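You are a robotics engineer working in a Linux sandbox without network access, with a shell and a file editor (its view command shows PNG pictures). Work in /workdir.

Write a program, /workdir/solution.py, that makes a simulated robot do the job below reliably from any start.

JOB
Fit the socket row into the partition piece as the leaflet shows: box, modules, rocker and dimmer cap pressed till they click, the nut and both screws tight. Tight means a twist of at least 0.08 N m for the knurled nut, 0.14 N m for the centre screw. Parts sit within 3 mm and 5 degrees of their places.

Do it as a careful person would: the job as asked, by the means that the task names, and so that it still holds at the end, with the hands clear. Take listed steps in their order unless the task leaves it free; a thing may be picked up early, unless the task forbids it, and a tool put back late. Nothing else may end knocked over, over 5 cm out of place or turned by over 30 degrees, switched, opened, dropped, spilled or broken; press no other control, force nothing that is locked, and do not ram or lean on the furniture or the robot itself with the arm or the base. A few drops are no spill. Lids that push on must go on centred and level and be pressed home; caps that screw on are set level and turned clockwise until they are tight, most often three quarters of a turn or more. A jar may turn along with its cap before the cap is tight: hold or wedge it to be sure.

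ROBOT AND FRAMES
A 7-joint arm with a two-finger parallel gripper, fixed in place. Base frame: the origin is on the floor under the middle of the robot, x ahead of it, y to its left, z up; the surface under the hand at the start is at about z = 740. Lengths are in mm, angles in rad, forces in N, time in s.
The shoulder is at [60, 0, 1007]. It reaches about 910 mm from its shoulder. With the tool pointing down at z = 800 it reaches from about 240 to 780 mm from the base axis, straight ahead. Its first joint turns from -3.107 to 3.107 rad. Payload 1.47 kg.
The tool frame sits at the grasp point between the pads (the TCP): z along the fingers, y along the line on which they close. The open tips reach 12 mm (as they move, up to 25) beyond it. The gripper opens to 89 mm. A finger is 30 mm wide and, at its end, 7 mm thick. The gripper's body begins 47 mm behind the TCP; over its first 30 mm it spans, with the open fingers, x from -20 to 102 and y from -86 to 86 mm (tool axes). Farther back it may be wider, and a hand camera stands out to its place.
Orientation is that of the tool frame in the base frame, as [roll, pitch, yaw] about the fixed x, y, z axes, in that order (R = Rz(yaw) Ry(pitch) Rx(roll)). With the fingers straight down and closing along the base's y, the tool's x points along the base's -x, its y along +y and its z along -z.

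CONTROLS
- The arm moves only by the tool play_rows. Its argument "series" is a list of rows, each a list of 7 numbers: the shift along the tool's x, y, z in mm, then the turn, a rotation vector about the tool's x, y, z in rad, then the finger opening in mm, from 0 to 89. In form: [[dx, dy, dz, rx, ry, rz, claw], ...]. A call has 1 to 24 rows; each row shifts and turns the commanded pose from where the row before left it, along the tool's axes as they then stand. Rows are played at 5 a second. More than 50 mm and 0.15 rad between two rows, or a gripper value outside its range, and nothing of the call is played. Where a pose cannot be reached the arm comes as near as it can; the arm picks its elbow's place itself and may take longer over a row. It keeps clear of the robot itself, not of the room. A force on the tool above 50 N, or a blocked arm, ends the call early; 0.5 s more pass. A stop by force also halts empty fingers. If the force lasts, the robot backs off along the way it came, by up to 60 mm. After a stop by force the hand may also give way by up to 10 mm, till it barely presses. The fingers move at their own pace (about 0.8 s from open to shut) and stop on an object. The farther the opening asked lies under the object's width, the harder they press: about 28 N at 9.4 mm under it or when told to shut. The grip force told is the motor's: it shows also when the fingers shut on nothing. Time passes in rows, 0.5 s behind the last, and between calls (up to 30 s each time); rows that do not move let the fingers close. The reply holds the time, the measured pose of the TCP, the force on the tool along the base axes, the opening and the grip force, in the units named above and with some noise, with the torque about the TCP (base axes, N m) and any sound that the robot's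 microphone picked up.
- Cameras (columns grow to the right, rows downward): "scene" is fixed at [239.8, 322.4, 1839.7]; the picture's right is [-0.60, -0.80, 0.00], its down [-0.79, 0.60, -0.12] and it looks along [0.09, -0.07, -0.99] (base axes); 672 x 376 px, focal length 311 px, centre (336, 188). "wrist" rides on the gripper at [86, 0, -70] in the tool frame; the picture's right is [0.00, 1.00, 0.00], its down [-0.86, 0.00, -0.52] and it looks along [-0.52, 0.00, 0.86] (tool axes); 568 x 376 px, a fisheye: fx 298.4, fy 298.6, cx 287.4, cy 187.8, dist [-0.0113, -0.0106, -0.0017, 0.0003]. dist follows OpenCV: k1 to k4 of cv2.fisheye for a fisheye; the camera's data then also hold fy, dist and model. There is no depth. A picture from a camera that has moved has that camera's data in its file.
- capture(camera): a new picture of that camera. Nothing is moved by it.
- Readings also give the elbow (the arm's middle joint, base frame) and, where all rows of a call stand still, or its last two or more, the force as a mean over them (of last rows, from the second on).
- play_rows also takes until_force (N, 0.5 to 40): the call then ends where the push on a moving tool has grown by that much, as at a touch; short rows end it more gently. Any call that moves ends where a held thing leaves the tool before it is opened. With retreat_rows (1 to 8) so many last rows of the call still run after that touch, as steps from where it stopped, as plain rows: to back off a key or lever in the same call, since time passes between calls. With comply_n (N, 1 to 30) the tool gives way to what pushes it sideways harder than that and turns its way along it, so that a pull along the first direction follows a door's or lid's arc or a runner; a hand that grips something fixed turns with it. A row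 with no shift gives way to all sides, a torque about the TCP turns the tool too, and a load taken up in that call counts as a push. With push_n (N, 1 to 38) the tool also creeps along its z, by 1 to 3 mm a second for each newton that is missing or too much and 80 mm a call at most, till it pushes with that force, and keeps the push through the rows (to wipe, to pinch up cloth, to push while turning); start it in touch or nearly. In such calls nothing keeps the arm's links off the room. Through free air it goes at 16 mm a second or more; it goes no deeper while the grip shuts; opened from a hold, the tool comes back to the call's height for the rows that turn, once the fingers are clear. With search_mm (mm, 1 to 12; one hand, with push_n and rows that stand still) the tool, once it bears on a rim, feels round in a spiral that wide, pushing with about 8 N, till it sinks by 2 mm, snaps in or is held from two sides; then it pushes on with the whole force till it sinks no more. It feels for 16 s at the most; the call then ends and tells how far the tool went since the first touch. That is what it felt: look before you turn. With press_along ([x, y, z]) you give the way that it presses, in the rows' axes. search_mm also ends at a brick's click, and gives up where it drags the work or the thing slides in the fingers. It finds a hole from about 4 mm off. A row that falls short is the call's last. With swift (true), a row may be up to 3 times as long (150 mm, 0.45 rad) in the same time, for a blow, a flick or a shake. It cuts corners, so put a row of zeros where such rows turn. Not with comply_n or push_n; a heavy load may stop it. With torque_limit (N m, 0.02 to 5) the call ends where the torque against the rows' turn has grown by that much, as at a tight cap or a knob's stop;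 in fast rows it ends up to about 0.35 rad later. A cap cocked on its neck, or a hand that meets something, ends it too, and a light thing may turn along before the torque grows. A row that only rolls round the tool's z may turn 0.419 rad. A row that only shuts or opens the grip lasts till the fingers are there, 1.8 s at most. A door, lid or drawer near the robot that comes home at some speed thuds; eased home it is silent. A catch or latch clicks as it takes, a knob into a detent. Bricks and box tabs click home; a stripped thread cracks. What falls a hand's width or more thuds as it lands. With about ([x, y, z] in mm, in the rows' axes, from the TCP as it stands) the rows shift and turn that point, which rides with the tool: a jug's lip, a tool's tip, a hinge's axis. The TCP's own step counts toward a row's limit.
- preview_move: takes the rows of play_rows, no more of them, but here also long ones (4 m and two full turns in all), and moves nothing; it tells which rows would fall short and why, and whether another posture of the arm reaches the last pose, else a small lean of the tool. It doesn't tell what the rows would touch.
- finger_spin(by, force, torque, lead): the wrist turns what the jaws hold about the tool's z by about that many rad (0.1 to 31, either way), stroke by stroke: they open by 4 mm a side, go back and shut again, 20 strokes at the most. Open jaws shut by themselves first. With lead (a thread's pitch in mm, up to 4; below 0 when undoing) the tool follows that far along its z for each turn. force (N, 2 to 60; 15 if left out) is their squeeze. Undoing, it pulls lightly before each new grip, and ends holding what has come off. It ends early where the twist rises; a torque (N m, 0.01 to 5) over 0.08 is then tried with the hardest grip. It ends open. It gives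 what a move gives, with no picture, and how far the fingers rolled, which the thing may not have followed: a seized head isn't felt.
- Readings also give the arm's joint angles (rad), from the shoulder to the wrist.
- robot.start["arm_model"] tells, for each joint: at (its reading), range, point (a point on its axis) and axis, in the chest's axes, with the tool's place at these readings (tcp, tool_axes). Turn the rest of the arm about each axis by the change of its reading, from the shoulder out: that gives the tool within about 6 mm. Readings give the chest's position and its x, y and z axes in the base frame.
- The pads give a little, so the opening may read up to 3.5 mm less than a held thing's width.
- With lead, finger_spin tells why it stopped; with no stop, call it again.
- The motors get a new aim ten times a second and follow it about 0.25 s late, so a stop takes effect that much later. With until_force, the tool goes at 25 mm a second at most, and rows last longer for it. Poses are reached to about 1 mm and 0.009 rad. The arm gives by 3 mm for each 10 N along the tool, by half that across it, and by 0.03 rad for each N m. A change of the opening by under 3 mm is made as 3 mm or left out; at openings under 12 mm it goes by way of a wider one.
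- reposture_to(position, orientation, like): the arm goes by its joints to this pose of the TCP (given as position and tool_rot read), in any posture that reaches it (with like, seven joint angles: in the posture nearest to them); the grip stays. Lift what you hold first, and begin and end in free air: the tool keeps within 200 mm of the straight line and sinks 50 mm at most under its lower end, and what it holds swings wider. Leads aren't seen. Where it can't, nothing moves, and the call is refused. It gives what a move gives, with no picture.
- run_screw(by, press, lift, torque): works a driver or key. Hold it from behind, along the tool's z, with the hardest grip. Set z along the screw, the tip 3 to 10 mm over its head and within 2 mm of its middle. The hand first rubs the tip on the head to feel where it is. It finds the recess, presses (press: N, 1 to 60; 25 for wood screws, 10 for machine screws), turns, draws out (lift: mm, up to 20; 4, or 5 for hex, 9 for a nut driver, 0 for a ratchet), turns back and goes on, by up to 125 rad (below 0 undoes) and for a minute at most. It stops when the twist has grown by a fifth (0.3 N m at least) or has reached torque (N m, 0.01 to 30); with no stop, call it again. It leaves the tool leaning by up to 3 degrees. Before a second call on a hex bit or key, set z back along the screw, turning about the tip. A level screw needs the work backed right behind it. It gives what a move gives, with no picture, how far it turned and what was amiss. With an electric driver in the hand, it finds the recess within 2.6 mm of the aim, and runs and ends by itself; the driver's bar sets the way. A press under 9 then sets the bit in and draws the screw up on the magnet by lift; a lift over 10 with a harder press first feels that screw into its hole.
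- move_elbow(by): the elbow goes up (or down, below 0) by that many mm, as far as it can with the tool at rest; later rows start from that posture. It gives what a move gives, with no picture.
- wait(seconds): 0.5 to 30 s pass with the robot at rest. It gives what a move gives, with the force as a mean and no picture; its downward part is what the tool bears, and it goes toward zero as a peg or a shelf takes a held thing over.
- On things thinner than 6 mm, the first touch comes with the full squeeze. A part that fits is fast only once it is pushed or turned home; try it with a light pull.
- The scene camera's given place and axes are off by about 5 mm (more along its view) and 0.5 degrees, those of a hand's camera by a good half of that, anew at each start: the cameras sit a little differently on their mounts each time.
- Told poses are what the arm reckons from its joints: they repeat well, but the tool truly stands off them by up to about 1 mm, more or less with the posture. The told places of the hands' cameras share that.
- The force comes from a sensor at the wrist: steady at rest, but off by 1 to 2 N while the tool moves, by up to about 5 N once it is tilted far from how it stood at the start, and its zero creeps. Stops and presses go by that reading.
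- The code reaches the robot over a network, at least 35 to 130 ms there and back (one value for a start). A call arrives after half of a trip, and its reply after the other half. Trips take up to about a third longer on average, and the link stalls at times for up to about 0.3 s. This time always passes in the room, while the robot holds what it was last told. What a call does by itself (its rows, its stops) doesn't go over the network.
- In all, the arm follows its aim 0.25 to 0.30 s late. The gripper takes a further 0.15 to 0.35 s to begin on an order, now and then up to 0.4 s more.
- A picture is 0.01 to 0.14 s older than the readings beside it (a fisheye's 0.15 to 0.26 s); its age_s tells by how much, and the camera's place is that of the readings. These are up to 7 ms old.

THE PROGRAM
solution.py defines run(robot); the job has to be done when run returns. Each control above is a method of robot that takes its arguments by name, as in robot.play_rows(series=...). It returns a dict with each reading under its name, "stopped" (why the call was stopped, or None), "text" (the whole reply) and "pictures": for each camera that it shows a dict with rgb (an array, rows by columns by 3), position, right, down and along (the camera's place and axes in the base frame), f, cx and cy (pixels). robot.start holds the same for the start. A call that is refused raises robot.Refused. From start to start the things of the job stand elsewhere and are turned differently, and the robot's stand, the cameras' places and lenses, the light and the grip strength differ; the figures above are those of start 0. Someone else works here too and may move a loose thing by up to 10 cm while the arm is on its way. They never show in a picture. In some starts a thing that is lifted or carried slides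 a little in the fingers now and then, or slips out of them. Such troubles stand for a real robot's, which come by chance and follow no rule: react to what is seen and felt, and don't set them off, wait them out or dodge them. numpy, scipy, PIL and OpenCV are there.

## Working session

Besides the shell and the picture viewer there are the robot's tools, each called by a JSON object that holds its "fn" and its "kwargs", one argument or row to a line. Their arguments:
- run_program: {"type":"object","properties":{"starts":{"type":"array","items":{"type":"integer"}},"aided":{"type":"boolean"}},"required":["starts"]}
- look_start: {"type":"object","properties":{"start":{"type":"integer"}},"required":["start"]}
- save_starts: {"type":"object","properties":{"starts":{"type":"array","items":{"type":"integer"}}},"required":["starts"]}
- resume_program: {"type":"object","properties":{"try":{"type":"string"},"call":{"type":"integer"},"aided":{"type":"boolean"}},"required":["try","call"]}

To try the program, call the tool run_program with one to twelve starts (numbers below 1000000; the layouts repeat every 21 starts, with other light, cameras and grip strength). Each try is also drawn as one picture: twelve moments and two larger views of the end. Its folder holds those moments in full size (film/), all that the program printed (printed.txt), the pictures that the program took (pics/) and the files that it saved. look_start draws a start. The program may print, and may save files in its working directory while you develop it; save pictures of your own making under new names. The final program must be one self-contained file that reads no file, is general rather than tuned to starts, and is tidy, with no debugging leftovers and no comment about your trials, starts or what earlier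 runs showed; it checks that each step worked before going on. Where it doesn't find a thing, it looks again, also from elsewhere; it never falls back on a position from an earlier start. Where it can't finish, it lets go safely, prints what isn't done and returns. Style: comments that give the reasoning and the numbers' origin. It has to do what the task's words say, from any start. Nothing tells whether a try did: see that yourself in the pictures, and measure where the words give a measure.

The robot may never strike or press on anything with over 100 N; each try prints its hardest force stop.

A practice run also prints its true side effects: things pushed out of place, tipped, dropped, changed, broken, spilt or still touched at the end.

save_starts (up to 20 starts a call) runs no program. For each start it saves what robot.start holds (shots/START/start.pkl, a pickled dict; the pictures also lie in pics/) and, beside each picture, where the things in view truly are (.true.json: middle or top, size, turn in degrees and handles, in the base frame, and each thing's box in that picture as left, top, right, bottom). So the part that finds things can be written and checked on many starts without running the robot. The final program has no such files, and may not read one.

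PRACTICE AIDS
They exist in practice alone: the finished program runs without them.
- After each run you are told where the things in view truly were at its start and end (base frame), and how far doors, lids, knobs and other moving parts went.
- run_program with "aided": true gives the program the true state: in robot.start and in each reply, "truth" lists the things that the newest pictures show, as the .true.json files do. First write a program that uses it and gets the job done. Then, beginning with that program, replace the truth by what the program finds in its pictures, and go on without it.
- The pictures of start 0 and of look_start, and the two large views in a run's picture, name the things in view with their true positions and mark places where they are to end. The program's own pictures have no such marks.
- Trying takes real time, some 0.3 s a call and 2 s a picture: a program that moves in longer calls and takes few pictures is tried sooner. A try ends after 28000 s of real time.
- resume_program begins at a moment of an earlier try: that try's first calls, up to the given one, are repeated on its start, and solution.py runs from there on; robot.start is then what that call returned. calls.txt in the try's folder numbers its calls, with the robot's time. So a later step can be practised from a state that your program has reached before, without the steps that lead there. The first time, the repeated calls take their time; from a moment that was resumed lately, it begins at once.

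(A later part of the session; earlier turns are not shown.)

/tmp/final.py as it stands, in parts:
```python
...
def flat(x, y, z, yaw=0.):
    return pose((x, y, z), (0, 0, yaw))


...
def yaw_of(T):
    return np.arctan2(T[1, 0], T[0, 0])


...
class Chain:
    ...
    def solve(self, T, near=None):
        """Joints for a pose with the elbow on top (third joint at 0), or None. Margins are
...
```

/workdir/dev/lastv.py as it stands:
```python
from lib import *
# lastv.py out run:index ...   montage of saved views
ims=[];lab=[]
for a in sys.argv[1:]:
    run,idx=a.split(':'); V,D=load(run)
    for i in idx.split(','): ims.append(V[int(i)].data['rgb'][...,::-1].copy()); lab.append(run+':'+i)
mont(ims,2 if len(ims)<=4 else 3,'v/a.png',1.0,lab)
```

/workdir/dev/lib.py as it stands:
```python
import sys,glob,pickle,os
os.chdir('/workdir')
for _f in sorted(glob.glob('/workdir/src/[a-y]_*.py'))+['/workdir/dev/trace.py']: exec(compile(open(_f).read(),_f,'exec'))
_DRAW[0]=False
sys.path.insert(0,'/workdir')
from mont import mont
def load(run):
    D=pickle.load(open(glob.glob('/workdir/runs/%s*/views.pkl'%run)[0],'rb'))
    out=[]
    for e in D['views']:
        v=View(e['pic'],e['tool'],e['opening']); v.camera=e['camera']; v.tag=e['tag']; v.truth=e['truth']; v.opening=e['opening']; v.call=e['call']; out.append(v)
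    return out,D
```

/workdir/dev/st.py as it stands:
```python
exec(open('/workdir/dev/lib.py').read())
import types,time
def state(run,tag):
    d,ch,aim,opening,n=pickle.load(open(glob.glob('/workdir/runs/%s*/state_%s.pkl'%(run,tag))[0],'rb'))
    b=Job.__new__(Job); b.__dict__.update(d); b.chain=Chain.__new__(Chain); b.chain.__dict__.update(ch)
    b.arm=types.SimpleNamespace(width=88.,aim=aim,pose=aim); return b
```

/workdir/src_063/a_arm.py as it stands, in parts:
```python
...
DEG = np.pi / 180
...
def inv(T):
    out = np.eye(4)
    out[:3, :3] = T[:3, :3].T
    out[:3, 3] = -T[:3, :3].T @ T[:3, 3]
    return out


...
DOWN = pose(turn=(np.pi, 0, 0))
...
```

```bash
cd /workdir && grep -n "grip dimmer" runs/063_start116/trace.txt | head; awk '/== saved finding/{f=1} f' runs/063_start116/trace.txt | cut -c1-230 | head -130
```

```text
117:grip dimmer module heading 0.0 lean 0.01528727445971588 opening 26.0 tool [ 0.    0.   64.62] 10.0 False cost 15.0
== saved finding the parts at call 64
grip dimmer module heading 0.0 lean 0.01528727445971588 opening 26.0 tool [ 0.    0.   64.62] 10.0 False cost 15.0
  #65 rows3  t 124.4 [648.9, 312.3, 852.1] F [-0.2, -0.1, 0.2] w 88.8 0.2 j3 0.01 
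  #66 reposture_to  t 126.2 [499.0, 270.3, 895.2] F [-0.1, 0.0, 0.1] w 88.8 0.1 j3 0.03 
  #67 rows1  t 127.1 [499.0, 270.2, 895.4] F [-0.2, 0.3, 0.2] w 88.8 0.0 j3 0.03 
  #68 capture 19 None
   fit 2 ['dimmer module'] [499.28 270.24 740.87] [ 0.03 -0.03 46.75] share 0.98 n 109 str 0.74
   squared 0.7385707246642417 0.683792696238869
  #69 rows3  t 131.6 [499.0, 270.2, 895.4] F [-0.2, 0.2, 0.1] w 25.7 0.1 j3 0.03 
  #70 rows1  t 132.5 [499.4, 270.5, 880.5] F [0.3, -0.1, 0.5] w 25.7 0.0 j3 0.04 
  #71 rows13 {'until_force': 6} t 136.2 [499.6, 270.1, 805.3] F [0.0, 0.1, 0.2] w 25.7 0.0 j3 0.04 
  #72 rows3  t 138.1 [499.6, 270.1, 805.4] F [0.5, 0.1, 0.5] w 9.7 27.7 j3 0.04 
  #73 rows24 {'until_force': 12} t 143.6 [470.7, 271.9, 833.6] F [-0.3, -0.1, -0.8] w 9.7 27.5 j3 0.25 
  #74 rows23 {'until_force': 12} t 149.0 [465.0, 266.8, 888.3] F [0.1, 0.1, -1.1] w 9.7 27.7 j3 1.71 
  #75 rows2  t 150.1 [464.0, 266.1, 923.0] F [0.0, -0.4, -0.8] w 9.7 28.0 j3 2.52 
  #76 rows6  t 152.0 [464.9, 265.5, 923.8] F [0.0, 0.0, -0.5] w 9.7 27.3 j3 2.62 
  #77 rows1  t 152.9 [464.8, 266.0, 923.7] F [0.0, 0.1, -0.6] w 9.7 28.2 j3 2.63 
  #78 capture 20 dimmer module
   fit 3 ['dimmer module'] [464.51 265.76 858.84] [ 0.   -0.12 46.44] share 0.75 n 107 str 0.54
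   fit 4 ['dimmer module'] [464.35 265.55 858.85] [-0.19  0.32 46.5 ] share 0.74 n 107 str 0.54
   fit 5 ['dimmer module'] [465.06 266.29 858.59] [ 0.04 -0.28 46.44] share 0.64 n 107 str 0.44
   fit 6 ['dimmer module'] [464.8  265.8  852.99] [-0.03 -0.24 46.6 ] share 0.27 n 109 str 0.15
   fit 7 ['dimmer module'] [464.28 265.54 858.78] [-0.11  0.32 46.36] share 0.75 n 107 str 0.54
   fit 8 ['dimmer module'] [464.59 265.82 858.83] [-0.38  0.5  46.24] share 0.66 n 107 str 0.49
   fit 9 ['dimmer module'] [466.39 267.7  858.7 ] [-0.15 -0.03 46.19] share 0.62 n 110 str 0.43
   fit 10 ['dimmer module'] [463.73 267.37 853.14] [ 0.19 -0.82 45.95] share 0.58 n 109 str 0.38
   fit 11 ['dimmer module'] [465.72 265.8  840.93] [-0.13 -0.09 46.44] share 0.34 n 122 str 0.16
   fit 12 ['dimmer module'] [453.64 254.37 858.9 ] [-0.31  0.37 46.36] share 0.64 n 76 str 0.42
   fit 13 ['dimmer module'] [455.91 256.73 858.98] [-0.24  0.59 46.57] share 0.67 n 87 str 0.47
   fit 14 ['dimmer module'] [458.33 259.29 858.86] [-0.2   0.34 46.43] share 0.70 n 92 str 0.43
   fit 15 ['dimmer module'] [461.87 263.   858.77] [-0.06 -0.08 46.27] share 0.60 n 101 str 0.38
   fit 16 ['dimmer module'] [464.26 265.52 858.78] [-0.13  0.35 46.38] share 0.74 n 107 str 0.54
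   fit 17 ['dimmer module'] [466.45 267.78 858.75] [-0.12  0.16 46.3 ] share 0.61 n 110 str 0.43
   fit 18 ['dimmer module'] [469.76 271.2  858.78] [-0.24  0.3  46.24] share 0.59 n 114 str 0.38
   fit 19 ['dimmer module'] [472.96 274.53 858.8 ] [-0.24  0.15 46.22] share 0.50 n 119 str 0.33
   fit 20 ['dimmer module'] [474.41 276.08 858.78] [-0.27  0.16 46.32] share 0.49 n 121 str 0.34
in hand [-0.56 -0.15 64.86] [ 0.05 -0.06  0.26]
  #79 rows6  t 158.0 [487.7, 307.0, 1051.2] F [-0.1, 0.1, -0.9] w 9.7 28.3 j3 2.54 
  #80 move_elbow {'by': 100} t 159.0 [488.1, 307.1, 1051.3] F [-0.1, -0.3, -0.9] w 9.7 27.6 j3 2.54 out of reach, approached as far as the arm can: row 1
  #81 rows6  t 161.0 [531.8, 341.3, 1098.1] F [-0.1, -0.1, -0.5] w 9.7 28.5 j3 2.55 
  #82 move_elbow {'by': 100} t 162.0 [531.7, 341.2, 1098.4] F [-0.1, -0.2, -0.6] w 9.7 27.6 j3 2.55 out of reach, approached as far as the arm can: row 1
  #83 rows6  t 163.9 [546.6, 401.5, 979.4] F [0.0, 0.0, -0.3] w 9.7 27.8 j3 2.53 
  #84 move_elbow {'by': 100} t 165.1 [546.6, 402.4, 979.1] F [-0.3, 0.2, -0.6] w 9.7 28.4 j3 2.81 out of reach, approached as far as the arm can: row 1
  #85 rows5  t 166.8 [521.7, 462.2, 895.5] F [-0.1, -0.2, -0.8] w 9.7 28.0 j3 2.51 
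  #86 move_elbow {'by': 100} t 167.9 [521.4, 462.0, 895.1] F [0.3, -0.2, -0.5] w 9.7 27.7 j3 2.69 out of reach, approached as far as the arm can: row 1
  #87 rows1  t 169.7 [521.6, 462.2, 933.8] F [-0.1, 0.0, -0.7] w 9.7 28.2 j3 2.66 
  #88 rows13  t 173.0 [342.6, 282.5, 1118.5] F [0.3, 0.1, -0.6] w 9.7 27.6 j3 2.63 
  #89 rows6  t 176.0 [447.7, 333.6, 1104.4] F [-0.2, 0.0, -0.4] w 9.7 27.5 j3 2.21 
  #90 move_elbow {'by': 100} t 177.0 [447.7, 333.6, 1104.4] F [-0.4, 0.3, -0.4] w 9.7 27.4 j3 2.21 out of reach, approached as far as the arm can: row 1
  #91 rows6  t 178.9 [496.3, 389.4, 992.3] F [0.0, 0.1, 0.0] w 9.7 28.1 j3 2.35 
  #92 move_elbow {'by': 100} t 180.1 [495.7, 390.0, 992.1] F [0.1, 0.1, -0.2] w 9.7 28.2 j3 2.54 out of reach, approached as far as the arm can: row 1
  #93 rows6  t 181.9 [520.5, 462.6, 895.4] F [-0.1, 0.2, -0.9] w 9.7 27.5 j3 2.48 
  #94 move_elbow {'by': 100} t 183.0 [520.5, 462.1, 895.5] F [0.0, 0.0, -0.8] w 9.7 27.7 j3 2.63 out of reach, approached as far as the arm can: row 1
  #95 rows1  t 184.8 [520.9, 462.3, 934.1] F [0.1, 0.1, -0.4] w 9.7 27.8 j3 2.60 
  #96 rows13  t 188.9 [342.1, 282.9, 1120.2] F [0.0, 0.2, -0.5] w 9.7 28.4 j3 2.63 
  #97 rows6  t 191.3 [346.9, 297.4, 1109.4] F [-0.3, 0.1, -0.6] w 9.7 27.7 j3 2.53 
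  #98 move_elbow {'by': 100} t 192.3 [347.2, 297.5, 1109.1] F [0.0, 0.1, -0.4] w 9.7 27.3 j3 2.53 out of reach, approached as far as the arm can: row 1
  #99 rows6  t 194.4 [386.6, 328.7, 1132.1] F [-0.1, 0.1, -0.5] w 9.7 27.8 j3 2.48 
  #100 move_elbow {'by': 100} t 195.3 [386.6, 328.4, 1132.4] F [0.1, -0.1, -0.4] w 9.7 28.3 j3 2.48 out of reach, approached as far as the arm can: row 1
  #101 rows6  t 197.4 [463.2, 405.0, 1049.7] F [0.0, 0.0, -0.5] w 9.7 28.0 j3 2.47 
  #102 move_elbow {'by': 100} t 198.4 [463.1, 404.9, 1050.1] F [0.1, 0.0, -0.4] w 9.7 27.6 j3 2.47 out of reach, approached as far as the arm can: row 1
  #103 rows6  t 200.4 [520.4, 461.1, 936.5] F [0.1, 0.0, -0.9] w 9.7 27.7 j3 2.58 
  #104 move_elbow {'by': 100} t 201.5 [520.9, 462.4, 937.3] F [-0.1, 0.3, -0.3] w 9.7 27.2 j3 2.77 out of reach, approached as far as the arm can: row 1
  #105 rows3  t 203.0 [521.7, 462.5, 895.1] F [0.1, -0.2, -0.4] w 9.7 27.8 j3 2.63 
  #106 move_elbow {'by': 100} t 204.1 [521.8, 462.3, 895.4] F [0.0, -0.2, -0.5] w 9.7 27.9 j3 2.81 out of reach, approached as far as the arm can: row 1
  #107 rows1  t 205.9 [521.9, 461.4, 933.6] F [-0.1, 0.2, -0.6] w 9.7 28.2 j3 2.67 
  #108 rows13  t 210.2 [342.9, 283.7, 1120.4] F [0.1, -0.2, -0.5] w 9.7 28.5 j3 2.60 
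  #109 rows6  t 212.7 [364.4, 299.5, 1219.2] F [-0.1, 0.2, -0.5] w 9.7 27.9 j3 2.35 
  #110 move_elbow {'by': 100} t 213.7 [364.7, 299.2, 1219.0] F [0.4, 0.2, -0.5] w 9.7 27.2 j3 2.35 out of reach, approached as far as the arm can: row 1
  #111 rows6  t 215.7 [380.2, 321.6, 1238.7] F [-0.2, 0.1, -0.5] w 9.7 27.4 j3 2.45 
  #112 move_elbow {'by': 100} t 216.7 [380.3, 321.5, 1239.4] F [-0.3, 0.2, -0.6] w 9.7 28.1 j3 2.45 out of reach, approached as far as the arm can: row 1
  #113 rows6  t 218.6 [447.5, 388.5, 1137.8] F [-0.3, -0.3, 0.0] w 9.7 27.9 j3 2.38 
  #114 move_elbow {'by': 100} t 219.6 [447.4, 388.4, 1137.2] F [-0.3, -0.1, -0.5] w 9.7 28.0 j3 2.38 out of reach, approached as far as the arm can: row 1
  #115 rows6  t 221.5 [497.5, 439.0, 1009.1] F [-0.1, -0.1, -0.2] w 9.7 27.6 j3 2.48 
  #116 move_elbow {'by': 100} t 222.7 [497.2, 439.2, 1009.2] F [-0.3, 0.1, -0.6] w 9.7 28.1 j3 2.65 out of reach, approached as far as the arm can: row 1
  #117 rows5  t 224.4 [521.3, 462.3, 895.3] F [-0.2, -0.2, -0.3] w 9.7 27.4 j3 2.62 
  #118 move_elbow {'by': 100} t 225.5 [521.6, 461.6, 895.6] F [0.2, -0.3, -0.9] w 9.7 27.8 j3 2.83 out of reach, approached as far as the arm can: row 1
  #119 rows1  t 227.3 [520.6, 462.1, 934.0] F [0.2, 0.1, -0.4] w 9.7 28.0 j3 2.68 
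  #120 rows13  t 231.4 [342.4, 284.7, 1120.5] F [-0.2, -0.2, -0.7] w 9.7 28.0 j3 2.60 
TROUBLE the arm finds no way
== saved trouble120 at call 120
  #121 rows1  t 232.3 [342.5, 284.6, 1120.4] F [-0.1, -0.2, -0.7] w 9.7 28.0 j3 2.60 
  #122 rows6  t 236.8 [446.3, 334.4, 1104.8] F [0.1, 0.0, -0.3] w 9.7 27.3 j3 2.26 
  #123 move_elbow {'by': 100} t 237.8 [446.4, 334.3, 1104.6] F [0.1, 0.3, -0.5] w 9.7 27.8 j3 2.26 out of reach, approached as far as the arm can: row 1
  #124 rows6  t 239.7 [495.7, 389.4, 991.7] F [0.1, -0.1, -0.2] w 9.7 27.7 j3 2.33 
  #125 move_elbow {'by': 100} t 240.8 [494.9, 390.0, 991.9] F [-0.1, 0.1, -0.1] w 9.7 28.1 j3 2.52 out of reach, approached as far as the arm can: row 1
  #126 rows6  t 242.7 [520.4, 461.7, 896.6] F [0.0, -0.1, -0.6] w 9.7 28.2 j3 2.47 
  #127 move_elbow {'by': 100} t 244.1 [520.2, 461.3, 895.9] F [0.2, -0.3, -0.4] w 9.7 27.9 j3 3.04 out of reach, approached as far as the arm can: row 1
  #128 rows2  t 246.1 [521.5, 461.2, 935.2] F [-0.1, -0.2, -0.5] w 9.7 27.9 j3 2.91 
  #129 rows13  t 249.4 [342.5, 282.1, 1119.8] F [-0.1, 0.0, -0.3] w 9.7 28.0 j3 2.64 
  #130 rows6  t 251.6 [447.5, 330.4, 1109.7] F [0.5, -0.5, -0.1] w 9.7 28.2 j3 2.23 
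  #131 move_elbow {'by': 100} t 252.5 [446.7, 330.8, 1109.0] F [0.0, 0.3, -0.4] w 9.7 28.2 j3 2.23 out of reach, approached as far as the arm can: row 1
  #132 rows6  t 254.4 [496.6, 386.5, 998.5] F [-0.1, -0.1, -0.2] w 9.7 27.2 j3 2.37 
  #133 move_elbow {'by': 100} t 255.6 [496.0, 386.6, 998.3] F [0.0, -0.1, -0.4] w 9.7 28.0 j3 2.54 out of reach, approached as far as the arm can: row 1
  #134 rows6  t 257.6 [520.5, 458.1, 894.9] F [0.1, 0.1, -0.6] w 9.7 27.5 j3 2.50 
  #135 move_elbow {'by': 100} t 258.7 [520.8, 457.7, 895.1] F [0.0, 0.5, -0.6] w 9.7 27.7 j3 2.65 out of reach, approached as far as the arm can: row 1
  #136 rows1  t 259.6 [521.4, 461.8, 894.7] F [0.1, 0.0, -0.7] w 9.7 28.4 j3 2.64 
  #137 move_elbow {'by': 100} t 260.7 [521.3, 461.3, 895.2] F [-0.2, 0.0, -0.4] w 9.7 27.9 j3 2.80 out of reach, approached as far as the arm can: row 1
  #138 rows1  t 262.5 [520.9, 461.1, 934.8] F [0.0, 0.0, -0.5] w 9.7 27.8 j3 2.66 
  #139 rows13  t 265.8 [343.4, 280.8, 1119.6] F [-0.1, -0.2, -0.8] w 9.7 27.5 j3 2.58 
  #140 rows6  t 268.0 [350.4, 295.7, 1090.5] F [-0.3, 0.3, -0.4] w 9.7 27.6 j3 2.46 
  #141 move_elbow {'by': 100} t 269.0 [350.1, 295.4, 1089.6] F [-0.2, 0.1, -0.6] w 9.7 27.5 j3 2.46 out of reach, approached as far as the arm can: row 1
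  #142 rows6  t 271.0 [373.7, 310.0, 1141.2] F [-0.1, -0.1, -0.3] w 9.7 27.8 j3 2.46 
  #143 move_elbow {'by': 100} t 272.0 [373.8, 309.9, 1140.9] F [0.0, -0.4, -0.3] w 9.7 27.3 j3 2.46 out of reach, approached as far as the arm can: row 1
  #144 rows6  t 274.7 [452.1, 390.1, 1066.1] F [0.3, 0.0, -0.1] w 9.7 28.1 j3 2.42 
  #145 move_elbow {'by': 100} t 275.7 [452.2, 390.1, 1065.9] F [0.1, -0.2, -0.5] w 9.7 28.1 j3 2.42 out of reach, approached as far as the arm can: row 1
  #146 rows6  t 277.7 [512.5, 452.7, 956.5] F [-0.3, -0.4, -0.4] w 9.7 28.0 j3 2.48 
  #147 move_elbow {'by': 100} t 278.9 [512.7, 452.8, 956.9] F [0.2, -0.1, -0.5] w 9.7 28.3 j3 2.68 out of reach, approached as far as the arm can: row 1
  #148 rows4  t 280.3 [520.1, 460.6, 895.6] F [-0.1, -0.1, -0.3] w 9.7 27.3 j3 2.57 
  #149 move_elbow {'by': 100} t 281.5 [520.3, 461.3, 895.5] F [0.1, 0.0, -0.1] w 9.7 27.8 j3 2.74 out of reach, approached as far as the arm can: row 1
  #150 rows2  t 282.8 [520.4, 460.9, 935.4] F [0.1, 0.1, -0.4] w 9.7 27.8 j3 2.62 
  #151 rows13  t 286.9 [342.4, 282.3, 1121.0] F [-0.3, 0.1, -0.5] w 9.7 28.0 j3 2.63 
  #152 rows6  t 289.3 [364.8, 296.7, 1219.2] F [0.0, 0.0, 0.1] w 9.7 27.9 j3 2.40 
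  #153 move_elbow {'by': 100} t 290.3 [364.9, 296.8, 1218.9] F [0.0, -0.2, -0.2] w 9.7 27.8 j3 2.40 out of reach, approached as far as the arm can: row 1
  #154 rows6  t 293.0 [368.3, 306.6, 1254.8] F [0.2, 0.0, -0.5] w 9.7 28.2 j3 2.33 
  #155 move_elbow {'by': 100} t 294.0 [368.4, 306.7, 1254.8] F [0.1, 0.3, -0.7] w 9.7 28.1 j3 2.33 out of reach, approached as far as the arm can: row 1
  #156 rows6  t 296.0 [434.9, 374.3, 1162.0] F [-0.1, -0.3, -0.7] w 9.7 27.9 j3 2.32 
  #157 move_elbow {'by': 100} t 297.4 [434.9, 374.0, 1161.3] F [-0.1, -0.2, -0.4] w 9.7 28.0 j3 2.87 out of reach, approached as far as the arm can: row 1
  #158 rows6  t 299.4 [486.3, 426.1, 1045.5] F [0.2, 0.0, -0.3] w 9.7 27.8 j3 2.57 
  #159 move_elbow {'by': 100} t 300.7 [486.0, 426.5, 1045.8] F [0.1, 0.0, -0.4] w 9.7 27.6 j3 2.98 out of reach, approached as far as the arm can: row 1
  #160 rows6  t 302.6 [519.6, 459.9, 907.5] F [0.1, -0.2, -0.1] w 9.7 28.1 j3 2.59 
  #161 move_elbow {'by': 100} t 303.7 [518.8, 459.3, 906.1] F [0.1, 0.0, 0.0] w 9.7 27.2 j3 2.76 out of reach, approached as far as the arm can: row 1
  #162 rows1  t 304.6 [520.7, 461.6, 896.2] F [-0.3, -0.2, -0.6] w 9.7 27.7 j3 2.76 
  #163 move_elbow {'by': 100} t 305.9 [520.6, 461.3, 895.8] F [-0.2, -0.1, -0.5] w 9.7 28.4 j3 3.02 out of reach, approached as far as the arm can: row 1
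  #164 rows1  t 307.7 [521.0, 461.3, 934.6] F [0.1, 0.0, -0.6] w 9.7 27.6 j3 2.91 
  #165 rows13  t 311.8 [343.3, 282.4, 1120.4] F [0.1, -0.1, -0.2] w 9.7 28.0 j3 2.64 
TROUBLE in recover the arm finds no way
  #166 rows1  t 312.7 [343.2, 282.4, 1120.2] F [0.4, -0.1, -0.2] w 9.7 28.1 j3 2.64 
  #167 rows6  t 317.3 [448.0, 330.2, 1111.5] F [0.1, -0.1, -0.5] w 9.7 27.3 j3 2.24 
  #168 move_elbow {'by': 100} t 318.3 [448.1, 330.5, 1111.5] F [0.2, -0.4, 0.1] w 9.7 27.3 j3 2.24 out of reach, approached as far as the arm can: row 1
```

```bash
cd /workdir && sed -n '196,900p' runs/063_start116/trace.txt | grep -v "move_elbow\|   fit \|squared" | cut -c1-200 | awk '!/^  #/ || /left the tool|FORCE|heard|out of reach|force/' | head -120
```

```text
== saved trouble120 at call 120
TROUBLE in recover the arm finds no way
TROUBLE in recover the arm finds no way
  #244 rows6  t 453.5 [434.3, 376.6, 1159.7] F [-0.2, 0.2, 0.4] w 0.0 22.5 j3 2.29 heard: thud, thud | stopped in row 6: the held thing left the tool; the commanded pose is now the measured one
TROUBLE in recover a thing slipped out of the fingers
== saved clearing the opening at call 244
TROUBLE the dimmer module slipped out of the fingers
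== saved trouble257 at call 257
close [384.78 385.51 783.44] merit 0.06 share 0.50 [388.9  369.63 778.63] tilt 71
close [447.85 305.86 843.44] merit 0.16 share 0.62 [395.44 372.04 778.59] tilt 108
close [473.76 280.4  853.44] merit -0.07 share 0.44 [398.71 371.77 793.19] tilt 138
close [530.14 349.06 846.16] merit -0.25 share 0.36 [467.35 327.94 772.89] tilt 125
close [379.73 373.4  772.66] merit 0.09 share 0.59 [387.29 370.79 779.14] tilt 75
close [228.08 292.32 860.89] merit 0.07 share 0.71 [249.45 216.79 785.79] tilt 65
close [ -4.12 603.6  772.66] merit -0.03 share 0.56 [-42.39 633.55 778.4 ] tilt 75
close [162.14 280.94 863.44] merit 0.01 share 0.51 [198.56 271.77 777.62] tilt 115
close [298.86 478.36 856.16] merit -0.16 share 0.35 [399.9  383.39 832.77] tilt 62
close [ -8.13 587.77 852.66] merit -0.00 share 0.53 [-50.53 630.25 783.73] tilt 70
close [ 95.8  374.11 843.44] merit -0.01 share 0.50 [ 31.43 419.52 779.3 ] tilt 96
close [ 21.42 617.75 843.44] merit -0.05 share 0.51 [-44.97 627.04 784.85] tilt 83
grip box heading -90.00000000000001 lean 0.13707799815729577 opening 18.0 tool [ 0.   -0.   44.64] 2 True cost 0.0
  #463 rows13 {'until_force': 6} t 1115.7 [302.6, 242.8, 785.2] F [0.3, -0.1, -0.1] w 17.6 0.2 j3 -0.01 
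in hand [-0.21  0.19 44.19] [  0.06  -0.01 -89.9 ]
in hand [-0.13  0.19 44.12] [  0.09   0.01 -89.92]
  #473 rows2 {'until_force': 8} t 1130.1 [428.6, 343.7, 853.3] F [0.2, -0.4, -0.7] w 1.9 24.3 j3 -0.01 
  #474 rows24 {'until_force': 5} t 1132.2 [429.5, 343.4, 845.6] F [-0.1, 0.0, 0.3] w 1.9 24.8 j3 -0.00 stopped in row 7: FORCE
landed 42.88326693542945 [ 0.37  1.05 60.88]
in hand [-0.18  0.17 44.3 ] [  0.07   0.12 -89.92]
seated off box [ 0.49  0.21 42.8 ]
  #494 rows16 {'until_force': 5} t 1161.2 [429.4, 345.9, 848.0] F [2.8, -1.7, 0.0] w 29.2 21.5 j3 -0.05 stops so far: 1 | stopped in row 3: FORCE
touched 22.930878335291027
  #507 rows3  t 1178.9 [427.9, 343.4, 914.9] F [-0.2, -0.2, -0.2] w 0.0 19.8 j3 -0.05 stops so far: 1 | stopped in row 3: the held thing left the tool; the commanded pose is now the measured one
TROUBLE a thing slipped out of the fingers
== saved trouble507 at call 507
grip box heading -90.00000000000001 lean 0.0047901594917916235 opening 18.0 tool [ 0.   -0.   44.64] 2 True cost 0.0
close [423.7 340.6 833.6] merit 0.50 share 0.98 [424.   339.17 826.47] tilt 0
grip box heading -90.00000000000001 lean 0.14731334161679838 opening 18.0 tool [ 0.   -0.   44.64] 2 True cost 0.0
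  #544 rows13 {'until_force': 6} t 1280.2 [423.4, 338.7, 848.0] F [-0.1, -0.3, 0.1] w 17.6 0.0 j3 0.06 stops so far: 1
in hand [ 0.06  0.17 44.49] [ -0.08   0.06 -89.93]
in hand [ 0.14  0.18 44.32] [ -0.04   0.09 -89.91]
  #553 rows2 {'until_force': 8} t 1292.1 [428.0, 342.6, 853.2] F [-0.2, 0.1, -1.0] w 1.9 24.6 j3 0.04 stops so far: 1
  #554 rows24 {'until_force': 5} t 1294.2 [429.1, 343.4, 845.5] F [-0.1, -0.2, 0.3] w 1.9 24.2 j3 -0.02 stops so far: 1 | stopped in row 7: FORCE
landed 42.58442136507449 [ 0.03  0.72 60.58]
in hand [ 0.13  0.12 44.49] [  0.     0.28 -89.92]
seated off box [-0.21 -0.22 42.52]
  #569 rows3  t 1315.1 [431.6, 343.9, 827.3] F [1.0, -0.9, 2.5] w 15.7 0.1 j3 0.01  | out of reach, approached as far as the arm can: row 1 (row 1: the arm can't take that pose from this posture; shor
TROUBLE the arm fell short of a pose
== saved trouble569 at call 569
grip box heading -90.00000000000001 lean 2.4472818714558566 opening 18.0 tool [ 0.   -0.   44.64] 2 True cost 0.0
close [439.   335.62 835.78] merit 0.49 share 1.00 [430.83 343.44 819.89] tilt 7
grip box heading 90.0 lean 6.718394825838472 opening 18.0 tool [-0.    0.   44.64] 2 True cost 0.0
  #606 rows13 {'until_force': 6} t 1417.8 [433.0, 342.9, 841.6] F [-0.1, -0.1, 0.3] w 18.1 0.0 j3 0.02 stops so far: 1
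in hand [-0.13  0.23 44.49] [ 0.04 -0.01 90.09]
in hand [-0.18  0.28 50.96] [-0.1  -0.15 90.08]
  #615 rows1 {'until_force': 8} t 1428.6 [428.4, 343.3, 860.0] F [-0.4, 0.0, -1.1] w 1.9 24.2 j3 0.04 stops so far: 1
  #616 rows24 {'until_force': 5} t 1430.7 [429.2, 343.5, 852.2] F [-0.5, -0.2, 0.3] w 1.9 25.0 j3 0.04 stops so far: 1 | stopped in row 8: FORCE
landed 42.6339530014352 [ 0.28  0.91 60.63]
in hand [-0.24  0.16 51.17] [ 0.14 -0.23 90.13]
seated off box [-0.44  0.37 42.82]
  #634 rows3  t 1455.5 [430.9, 343.8, 827.3] F [-0.7, -0.2, 2.1] w 15.9 0.3 j3 0.06  | out of reach, approached as far as the arm can: row 1 (row 1: the arm can't take that pose from this posture; sho
TROUBLE the arm fell short of a pose
== saved trouble634 at call 634
```

View /workdir/runs/063_start116/film.png

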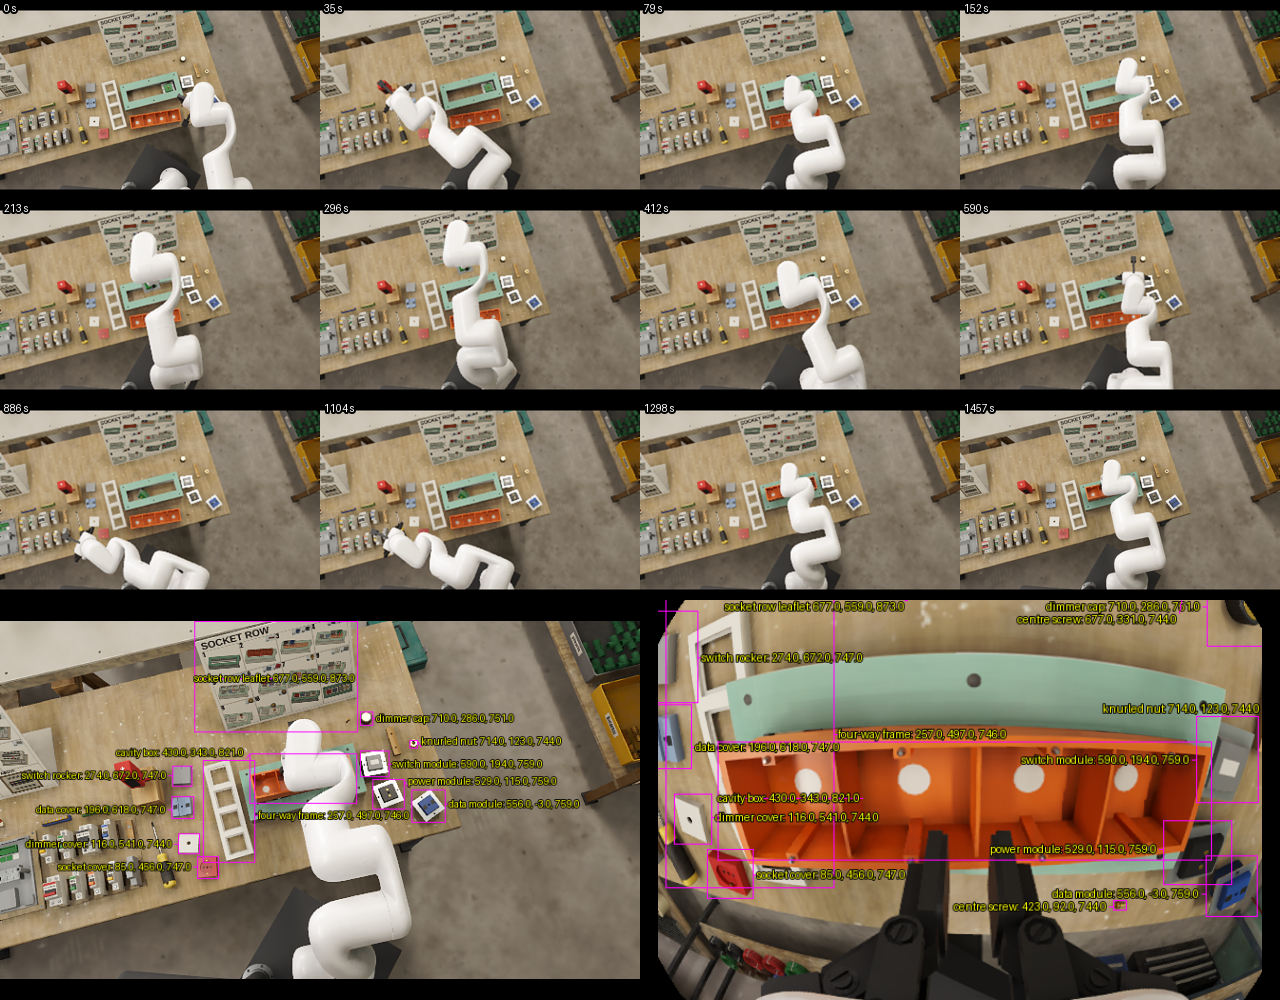

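```bash
cd /workdir && cat > /tmp/a.py <<'E'
exec(open('/workdir/dev/st.py').read())
b=state('063_start116','finding_the_parts')
for z in (880,950,1020,1120,1250):
    print(z,[(r,None if (q:=b.chain.solve(flat(60+r*np.cos(.7),r*np.sin(.7),z,.7)@DOWN)) is None else round(q[1],2)) for r in (350,400,430,460,490,520,560,650)])
print(b.chain.range)
for n,T in b.at.items(): print(n,(inv(b.at['partition'])@T)[:3,3])
E
python3 /tmp/a.py; grep -n "reposture" runs/063_start116/calls.txt | sed -n 20,30p; sed -n 76,92p runs/063_start116/calls.txt | cut -c1-260
```

```text
880 [(350, np.float64(-0.28)), (400, np.float64(-0.11)), (430, np.float64(-0.01)), (460, np.float64(0.08)), (490, np.float64(0.17)), (520, np.float64(0.26)), (560, np.float64(0.38)), (650, np.float64(0.7))]
950 [(350, np.float64(-0.39)), (400, np.float64(-0.21)), (430, np.float64(-0.11)), (460, np.float64(-0.01)), (490, np.float64(0.08)), (520, np.float64(0.18)), (560, np.float64(0.31)), (650, np.float64(0.67))]
1020 [(350, np.float64(-0.44)), (400, np.float64(-0.26)), (430, np.float64(-0.16)), (460, np.float64(-0.06)), (490, np.float64(0.04)), (520, np.float64(0.14)), (560, np.float64(0.29)), (650, np.float64(0.7))]
1120 [(350, np.float64(-0.42)), (400, np.float64(-0.25)), (430, np.float64(-0.15)), (460, np.float64(-0.05)), (490, np.float64(0.06)), (520, np.float64(0.17)), (560, np.float64(0.34)), (650, None)]
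1250 [(350, np.float64(-0.24)), (400, np.float64(-0.07)), (430, np.float64(0.04)), (460, np.float64(0.18)), (490, None), (520, None), (560, None), (650, None)]
[[-3.05  3.05]
 [-2.02  2.06]
 [-3.05  3.05]
 [-0.05  3.16]
 [-3.05  3.05]
 [-1.66  3.11]
 [-3.05  3.05]]
partition [0. 0. 0.]
leaflet [ 42.73 235.1    0.23]
tool block [-440.81   98.81    0.03]
driver [-440.81   98.81    0.03]
box [ -18.23 -159.33    0.12]
frame [-231.    -11.88   -0.33]
dimmer module [101.05  -1.32  -0.03]
data module [ 334.7  -152.58   -1.16]
power module [232.47 -88.55  -0.39]
switch module [219.57  11.11  -0.3 ]
socket cover [-324.27 -163.42   -0.77]
data cover [-360.08   29.44    0.03]
dimmer cover [-361.92  -81.32    0.13]
rocker [-343.14  123.68   -0.37]
cap [238.47 161.06   0.29]
nut [357.34  48.41   0.13]
hand driver [-440.26  -92.37   -0.45]
strip [299.44  68.98  -1.  ]
first screw [ 169.17 -179.43    0.  ]
second screw [188.07 171.09   0.  ]
62:62 119.7 s reposture_to
66:66 126.2 s reposture_to
255:255 476.6 s reposture_to
262:262 487.1 s reposture_to
265:265 489.3 s reposture_to
268:268 491.9 s reposture_to
271:271 494.9 s reposture_to
274:274 498.0 s reposture_to
277:277 520.3 s reposture_to
280:280 522.5 s reposture_to
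283:283 524.9 s reposture_to
76 152.0 s play_rows
77 152.9 s play_rows
78 153.0 s capture
79 158.0 s play_rows
80 159.0 s move_elbow
81 161.0 s play_rows
82 162.0 s move_elbow
83 163.9 s play_rows
84 165.1 s move_elbow
85 166.8 s play_rows
86 167.9 s move_elbow
87 169.7 s play_rows
88 173.0 s play_rows
89 176.0 s play_rows
90 177.0 s move_elbow
91 178.9 s play_rows
92 180.1 s move_elbow
```

```bash
cd /workdir && awk '/== saved finding/{f=1} f' runs/063_start114/trace.txt | grep -v "   fit \|squared" | cut -c1-200 | head -90
```

```text
== saved finding the parts at call 64
grip cap heading 90.0 lean 0.01953114706336408 opening 52.0 tool [-0.    0.   28.64] 36 True cost 0.0
  #65 rows3  t 112.4 [604.7, -173.5, 852.0] F [0.1, -0.1, 0.5] w 88.7 0.1 j3 -0.01 
  #66 reposture_to  t 114.1 [504.6, -57.3, 859.4] F [0.1, 0.0, -0.3] w 88.7 0.1 j3 0.08 
  #67 rows1  t 114.9 [505.4, -57.5, 859.4] F [0.3, -0.2, -0.1] w 88.7 0.2 j3 0.08 
  #68 capture 19 None
  #69 rows3  t 116.8 [505.4, -57.5, 859.4] F [0.2, -0.2, -0.1] w 52.1 0.1 j3 0.08 
  #70 rows1  t 117.6 [505.4, -56.9, 845.0] F [0.0, 0.0, 0.3] w 52.1 0.1 j3 0.08 
  #71 rows13 {'until_force': 6} t 121.2 [505.3, -57.2, 769.8] F [0.1, -0.4, 0.3] w 52.1 0.0 j3 -0.01 
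  #72 rows3  t 122.9 [505.3, -57.1, 769.8] F [0.2, -0.5, 0.4] w 35.5 27.2 j3 -0.01 
  #73 rows4  t 124.3 [504.6, -57.4, 858.9] F [0.2, -0.1, -0.5] w 35.5 28.0 j3 -0.01 
  #74 rows1  t 125.0 [505.0, -57.3, 859.1] F [0.3, -0.3, -0.4] w 35.5 27.7 j3 -0.01 
  #75 capture 20 cap
in hand [-0.58  0.04 28.89] [ 0.13  0.13 90.  ]
  #76 rows6  t 129.6 [528.4, -156.1, 861.8] F [0.1, -0.1, 0.2] w 35.5 27.5 j3 -0.04 
  #77 rows6  t 131.4 [526.7, -264.7, 859.8] F [0.1, -0.1, -0.3] w 35.5 28.1 j3 -0.01 
  #78 rows1  t 132.3 [524.4, -279.7, 859.1] F [0.1, -0.4, -0.2] w 35.5 27.8 j3 -0.00 
  #79 reposture_to  t 133.1 [524.3, -279.5, 859.1] F [0.2, -0.3, 0.0] w 35.5 27.6 j3 -0.00 
  #80 rows1  t 133.8 [524.4, -279.5, 859.1] F [0.1, -0.3, -0.1] w 35.5 27.6 j3 -0.00 
  #81 capture 21 cap
in hand [-0.61  0.08 28.88] [ 0.05  0.04 90.  ]
  #82 rows16 {'until_force': 4} t 137.9 [523.9, -279.5, 780.9] F [0.1, -0.3, 0.0] w 35.5 27.6 j3 0.00 
  #83 rows9 {'until_force': 3} t 140.2 [524.1, -279.6, 769.8] F [-0.2, 0.0, 0.7] w 35.5 27.5 j3 0.00 stopped in row 9: FORCE
set down 0.6221591950496759 roll 0.0 lean 0.05865272714548255
  #84 rows3  t 141.8 [524.1, -279.6, 769.9] F [-0.1, -0.2, 0.1] w 48.1 0.1 j3 0.00 
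  #85 rows3  t 142.9 [523.2, -279.4, 809.8] F [0.1, -0.4, 0.0] w 48.1 0.1 j3 0.01 
  #86 rows2  t 144.1 [524.1, -279.3, 860.4] F [-0.2, -0.7, 0.3] w 48.1 0.1 j3 0.01 
rake first screw [ 0.16 70.    0.  ] 35.00000000000001
  #87 reposture_to  t 154.7 [495.5, -130.4, 855.8] F [0.5, 0.1, 0.6] w 48.1 0.0 j3 -0.03 
  #88 rows3  t 156.6 [495.6, -130.6, 856.1] F [0.6, -0.1, 0.6] w 0.0 21.3 j3 -0.03 
  #89 rows18 {'until_force': 4} t 160.8 [495.6, -182.4, 781.9] F [0.4, 0.1, 0.5] w 0.0 21.2 j3 -0.12 
  #90 rows11 {'until_force': 3} t 163.4 [496.1, -190.6, 770.2] F [0.5, -0.1, 1.5] w 0.0 21.7 j3 -0.13 stopped in row 10: FORCE
  #91 rows24 {'until_force': 10, 'push_n': 5, 'press_along': [3.491130995403324e-17, -0.5735764363510465, 0.8191520442889916]} t 168.8 [496.0, -143.6, 768.5] F [0.7, -1.5, 4.6] w 0.0 21.8 j3 -0.08 
  #92 rows11 {'until_force': 10, 'push_n': 5, 'press_along': [3.491130995403324e-17, -0.5735764363510465, 0.8191520442889916]} t 171.5 [495.6, -121.4, 768.6] F [0.4, -2.2, 5.1] w 0.0 21.5 j3 -0.06 
  #93 rows8  t 173.7 [496.0, -56.7, 857.1] F [0.5, 0.1, 0.6] w 0.0 21.3 j3 0.05 
  #94 rows3  t 175.9 [496.0, -56.8, 857.0] F [0.4, 0.0, 0.9] w 88.7 0.1 j3 0.05 
  #95 reposture_to  t 177.6 [427.2, -46.6, 975.4] F [-0.1, -0.1, 0.4] w 88.7 0.0 j3 -0.01 
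  #96 rows1  t 178.3 [427.3, -46.6, 975.4] F [-0.2, -0.2, 0.4] w 88.7 0.1 j3 -0.01 
  #97 capture 22 None
  #98 reposture_to  t 179.6 [390.1, -169.6, 967.8] F [0.4, 0.4, 0.7] w 88.7 0.0 j3 -0.01 
  #99 rows1  t 180.3 [390.0, -169.2, 967.3] F [0.2, 0.2, 0.5] w 88.7 0.1 j3 -0.00 
  #100 capture 23 None
  #101 reposture_to  t 181.8 [529.2, -173.0, 967.5] F [-0.2, 0.0, 0.8] w 88.7 0.1 j3 0.03 
  #102 rows1  t 182.5 [528.4, -173.6, 967.5] F [0.0, -0.1, 0.6] w 88.7 0.0 j3 0.02 
  #103 capture 24 None
  #104 reposture_to  t 183.7 [526.6, -42.3, 967.5] F [-0.3, 0.3, 0.7] w 88.7 0.0 j3 0.00 
  #105 rows1  t 184.4 [526.3, -42.8, 967.5] F [0.1, 0.3, 0.4] w 88.7 0.0 j3 0.00 
  #106 capture 25 None
  #107 reposture_to  t 185.7 [457.0, -106.5, 967.5] F [0.2, 0.1, 0.9] w 88.7 0.1 j3 -0.01 
  #108 rows1  t 186.4 [457.2, -106.5, 967.5] F [0.0, 0.1, 0.7] w 88.7 0.2 j3 -0.01 
  #109 capture 26 None
brass spot 0.99268097 [ -88.5 -109.5]
  #110 reposture_to  t 188.1 [391.6, -28.2, 871.7] F [-0.1, 0.0, -0.1] w 88.7 0.0 j3 0.00 
  #111 rows1  t 188.9 [392.0, -28.6, 872.0] F [-0.1, 0.0, 0.1] w 88.7 0.2 j3 0.00 
  #112 capture 27 None
   screw fit [379.44 -28.7  740.3 ] -81.44837028334173 [np.float64(0.485), np.float64(0.478)] 0.60731447
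brass spot 0.9392376 [-103.5 -106.5]
  #113 reposture_to  t 189.8 [395.4, -12.8, 871.6] F [0.0, 0.0, 0.1] w 88.7 0.1 j3 0.02 
  #114 rows1  t 190.6 [395.3, -13.1, 871.7] F [-0.2, 0.0, 0.3] w 88.7 0.1 j3 0.02 
  #115 capture 28 None
   screw fit [380.96 -20.27 740.3 ] -82.38987591120303 [np.float64(0.477), np.float64(0.448)] 0.58239144
brass spot 0.91093576 [  27. -129.]
  #116 reposture_to  t 192.0 [349.5, -136.2, 860.8] F [0.1, 0.0, 0.4] w 88.7 0.1 j3 -0.01 
  #117 rows1  t 192.7 [349.9, -136.1, 861.0] F [0.1, -0.1, 0.5] w 88.7 0.0 j3 -0.00 
  #118 capture 29 None
   screw fit [ 358.9  -150.44  740.3 ] -87.01968135953553 [np.float64(0.438), np.float64(0.446)] 0.7572623
brass spot 0.90456045 [  55.5 -133.5]
  #119 reposture_to  t 193.8 [345.2, -162.8, 860.1] F [-0.3, -0.1, 0.3] w 88.7 0.1 j3 -0.02 
  #120 rows1  t 194.6 [345.2, -162.5, 860.2] F [-0.1, 0.0, 0.4] w 88.7 0.1 j3 -0.02 
  #121 capture 30 None
   screw fit [ 358.38 -167.46  740.3 ] 80.36990462686961 [np.float64(0.502), np.float64(0.458)] 0.4680663
brass spot 0.900022 [   6.  -124.5]
  #122 reposture_to  t 197.0 [346.8, 265.6, 1037.5] F [0.0, -0.3, 0.2] w 88.7 0.0 j3 0.00 
  #123 rows1  t 197.8 [346.9, 265.2, 1037.0] F [0.0, -0.3, 0.3] w 88.7 0.0 j3 0.00 
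  #124 capture 31 None
  #125 reposture_to  t 199.5 [448.5, 61.9, 1056.3] F [0.0, 0.1, 0.0] w 88.7 0.0 j3 0.00 
  #126 rows1  t 200.2 [448.6, 62.6, 1056.4] F [0.0, 0.0, -0.1] w 88.7 0.0 j3 0.00 
  #127 capture 32 None
  #128 reposture_to  t 202.6 [388.6, -197.0, 1045.9] F [-0.1, 0.1, 0.6] w 88.7 0.1 j3 0.01 
  #129 rows1  t 204.2 [387.9, -197.7, 1045.2] F [0.0, 0.0, 0.7] w 88.7 0.1 j3 0.00 
  #130 capture 33 None
  #131 reposture_to  t 205.6 [351.3, -379.9, 1037.2] F [0.0, 0.2, 0.5] w 88.7 0.0 j3 0.02 
  #132 rows1  t 206.3 [351.3, -379.7, 1037.3] F [-0.1, 0.2, 0.4] w 88.7 0.1 j3 0.02 
  #133 capture 34 None
  #134 reposture_to  t 208.4 [514.6, -385.7, 1037.7] F [0.0, 0.0, 0.5] w 88.7 0.1 j3 0.10 
  #135 rows1  t 209.9 [514.7, -385.6, 1037.6] F [0.1, 0.1, 0.5] w 88.7 0.1 j3 0.10 
  #136 capture 35 None
  #137 reposture_to  t 212.0 [509.9, -177.2, 1037.7] F [0.1, 0.0, 0.4] w 88.7 0.0 j3 -0.00 
  #138 rows1  t 213.5 [509.6, -175.6, 1037.7] F [0.2, 0.1, 0.1] w 88.7 0.1 j3 0.00 
  #139 capture 36 None
```

```bash
cd /workdir && python3 dev/lastv.py 063_start114:22,23,24,25,26,27 && cat runs/063_start114/printed.txt | head -20; cat > /tmp/a.py <<'E'
exec(open('/workdir/dev/st.py').read())
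b=state('063_start114','finding_the_parts')
print(b.at['partition'][:3,3], yaw_of(b.at['partition'])/DEG)
for n,T in b.at.items(): print(n,(inv(b.at['partition'])@T)[:3,3], T[:3,3])
E
python3 /tmp/a.py; ls runs/063_start114 | head -20
```

```text
TROUBLE the first screw is not found
TROUBLE the first screw is not found
TROUBLE a thing slipped out of the fingers
TROUBLE a thing slipped out of the fingers
TROUBLE the first screw is not found
TROUBLE the first screw is not found
TROUBLE the first screw is not found
TROUBLE the first screw is not found
FAILED the data cover's screw the first screw is not found
[494.52 -60.38 740.3 ] -90.1269370683898
partition [0. 0. 0.] [494.52 -60.38 740.3 ]
leaflet [ 39.75 208.28  -0.79] [ 702.71 -100.59  739.51]
tool block [-441.34   99.12   -0.72] [594.61 380.74 739.59]
driver [-441.34   99.12   -0.72] [594.61 380.74 739.59]
box [ -23.02 -153.1     0.15] [341.47 -37.02 740.45]
frame [-233.2   -24.31   -0.42] [470.73 172.87 739.88]
dimmer module [ 206.65 -155.47    0.81] [ 338.59 -266.69  741.11]
data module [ 317.62 -159.01    1.17] [ 334.8  -377.65  741.47]
power module [344.98 188.11  -0.05] [ 681.87 -405.78  740.25]
switch module [268.84 -55.42   2.1 ] [ 438.51 -329.1   742.4 ]
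socket cover [-331.97 -152.17   -2.02] [343.09 271.92 738.28]
data cover [-331.06   20.68   -0.47] [515.93 270.63 739.83]
dimmer cover [-351.56  -51.97   -0.31] [443.32 291.29 739.99]
rocker [-313.14  266.67   -1.54] [761.89 252.16 738.76]
cap [-2.66 10.36  0.6 ] [504.89 -57.74 740.9 ]
nut [361.67 -50.83   0.33] [ 442.89 -421.94  740.63]
hand driver [-428.21 -101.75   -1.53] [393.71 368.05 738.77]
strip [298.96  68.86   0.05] [ 562.72 -359.5   740.35]
first screw [128.95  -0.4    0.  ] [ 493.83 -189.33  740.3 ]
second screw [125.13 147.15   0.  ] [ 641.39 -185.84  740.3 ]
calls.txt
film
film.png
fit001_partition.jpg
fit002_cap.jpg
fit003_cap.jpg
fit004_cap.jpg
fit005_cap.jpg
fit006_cap.jpg
fit007_cap.jpg
fit008_cap.jpg
fit009_cap.jpg
fit010_cap.jpg
fit011_box.jpg
fit012_box.jpg
fit013_box.jpg
fit014_box.jpg
fit015_box.jpg
fit016_box.jpg
fit017_box.jpg
```

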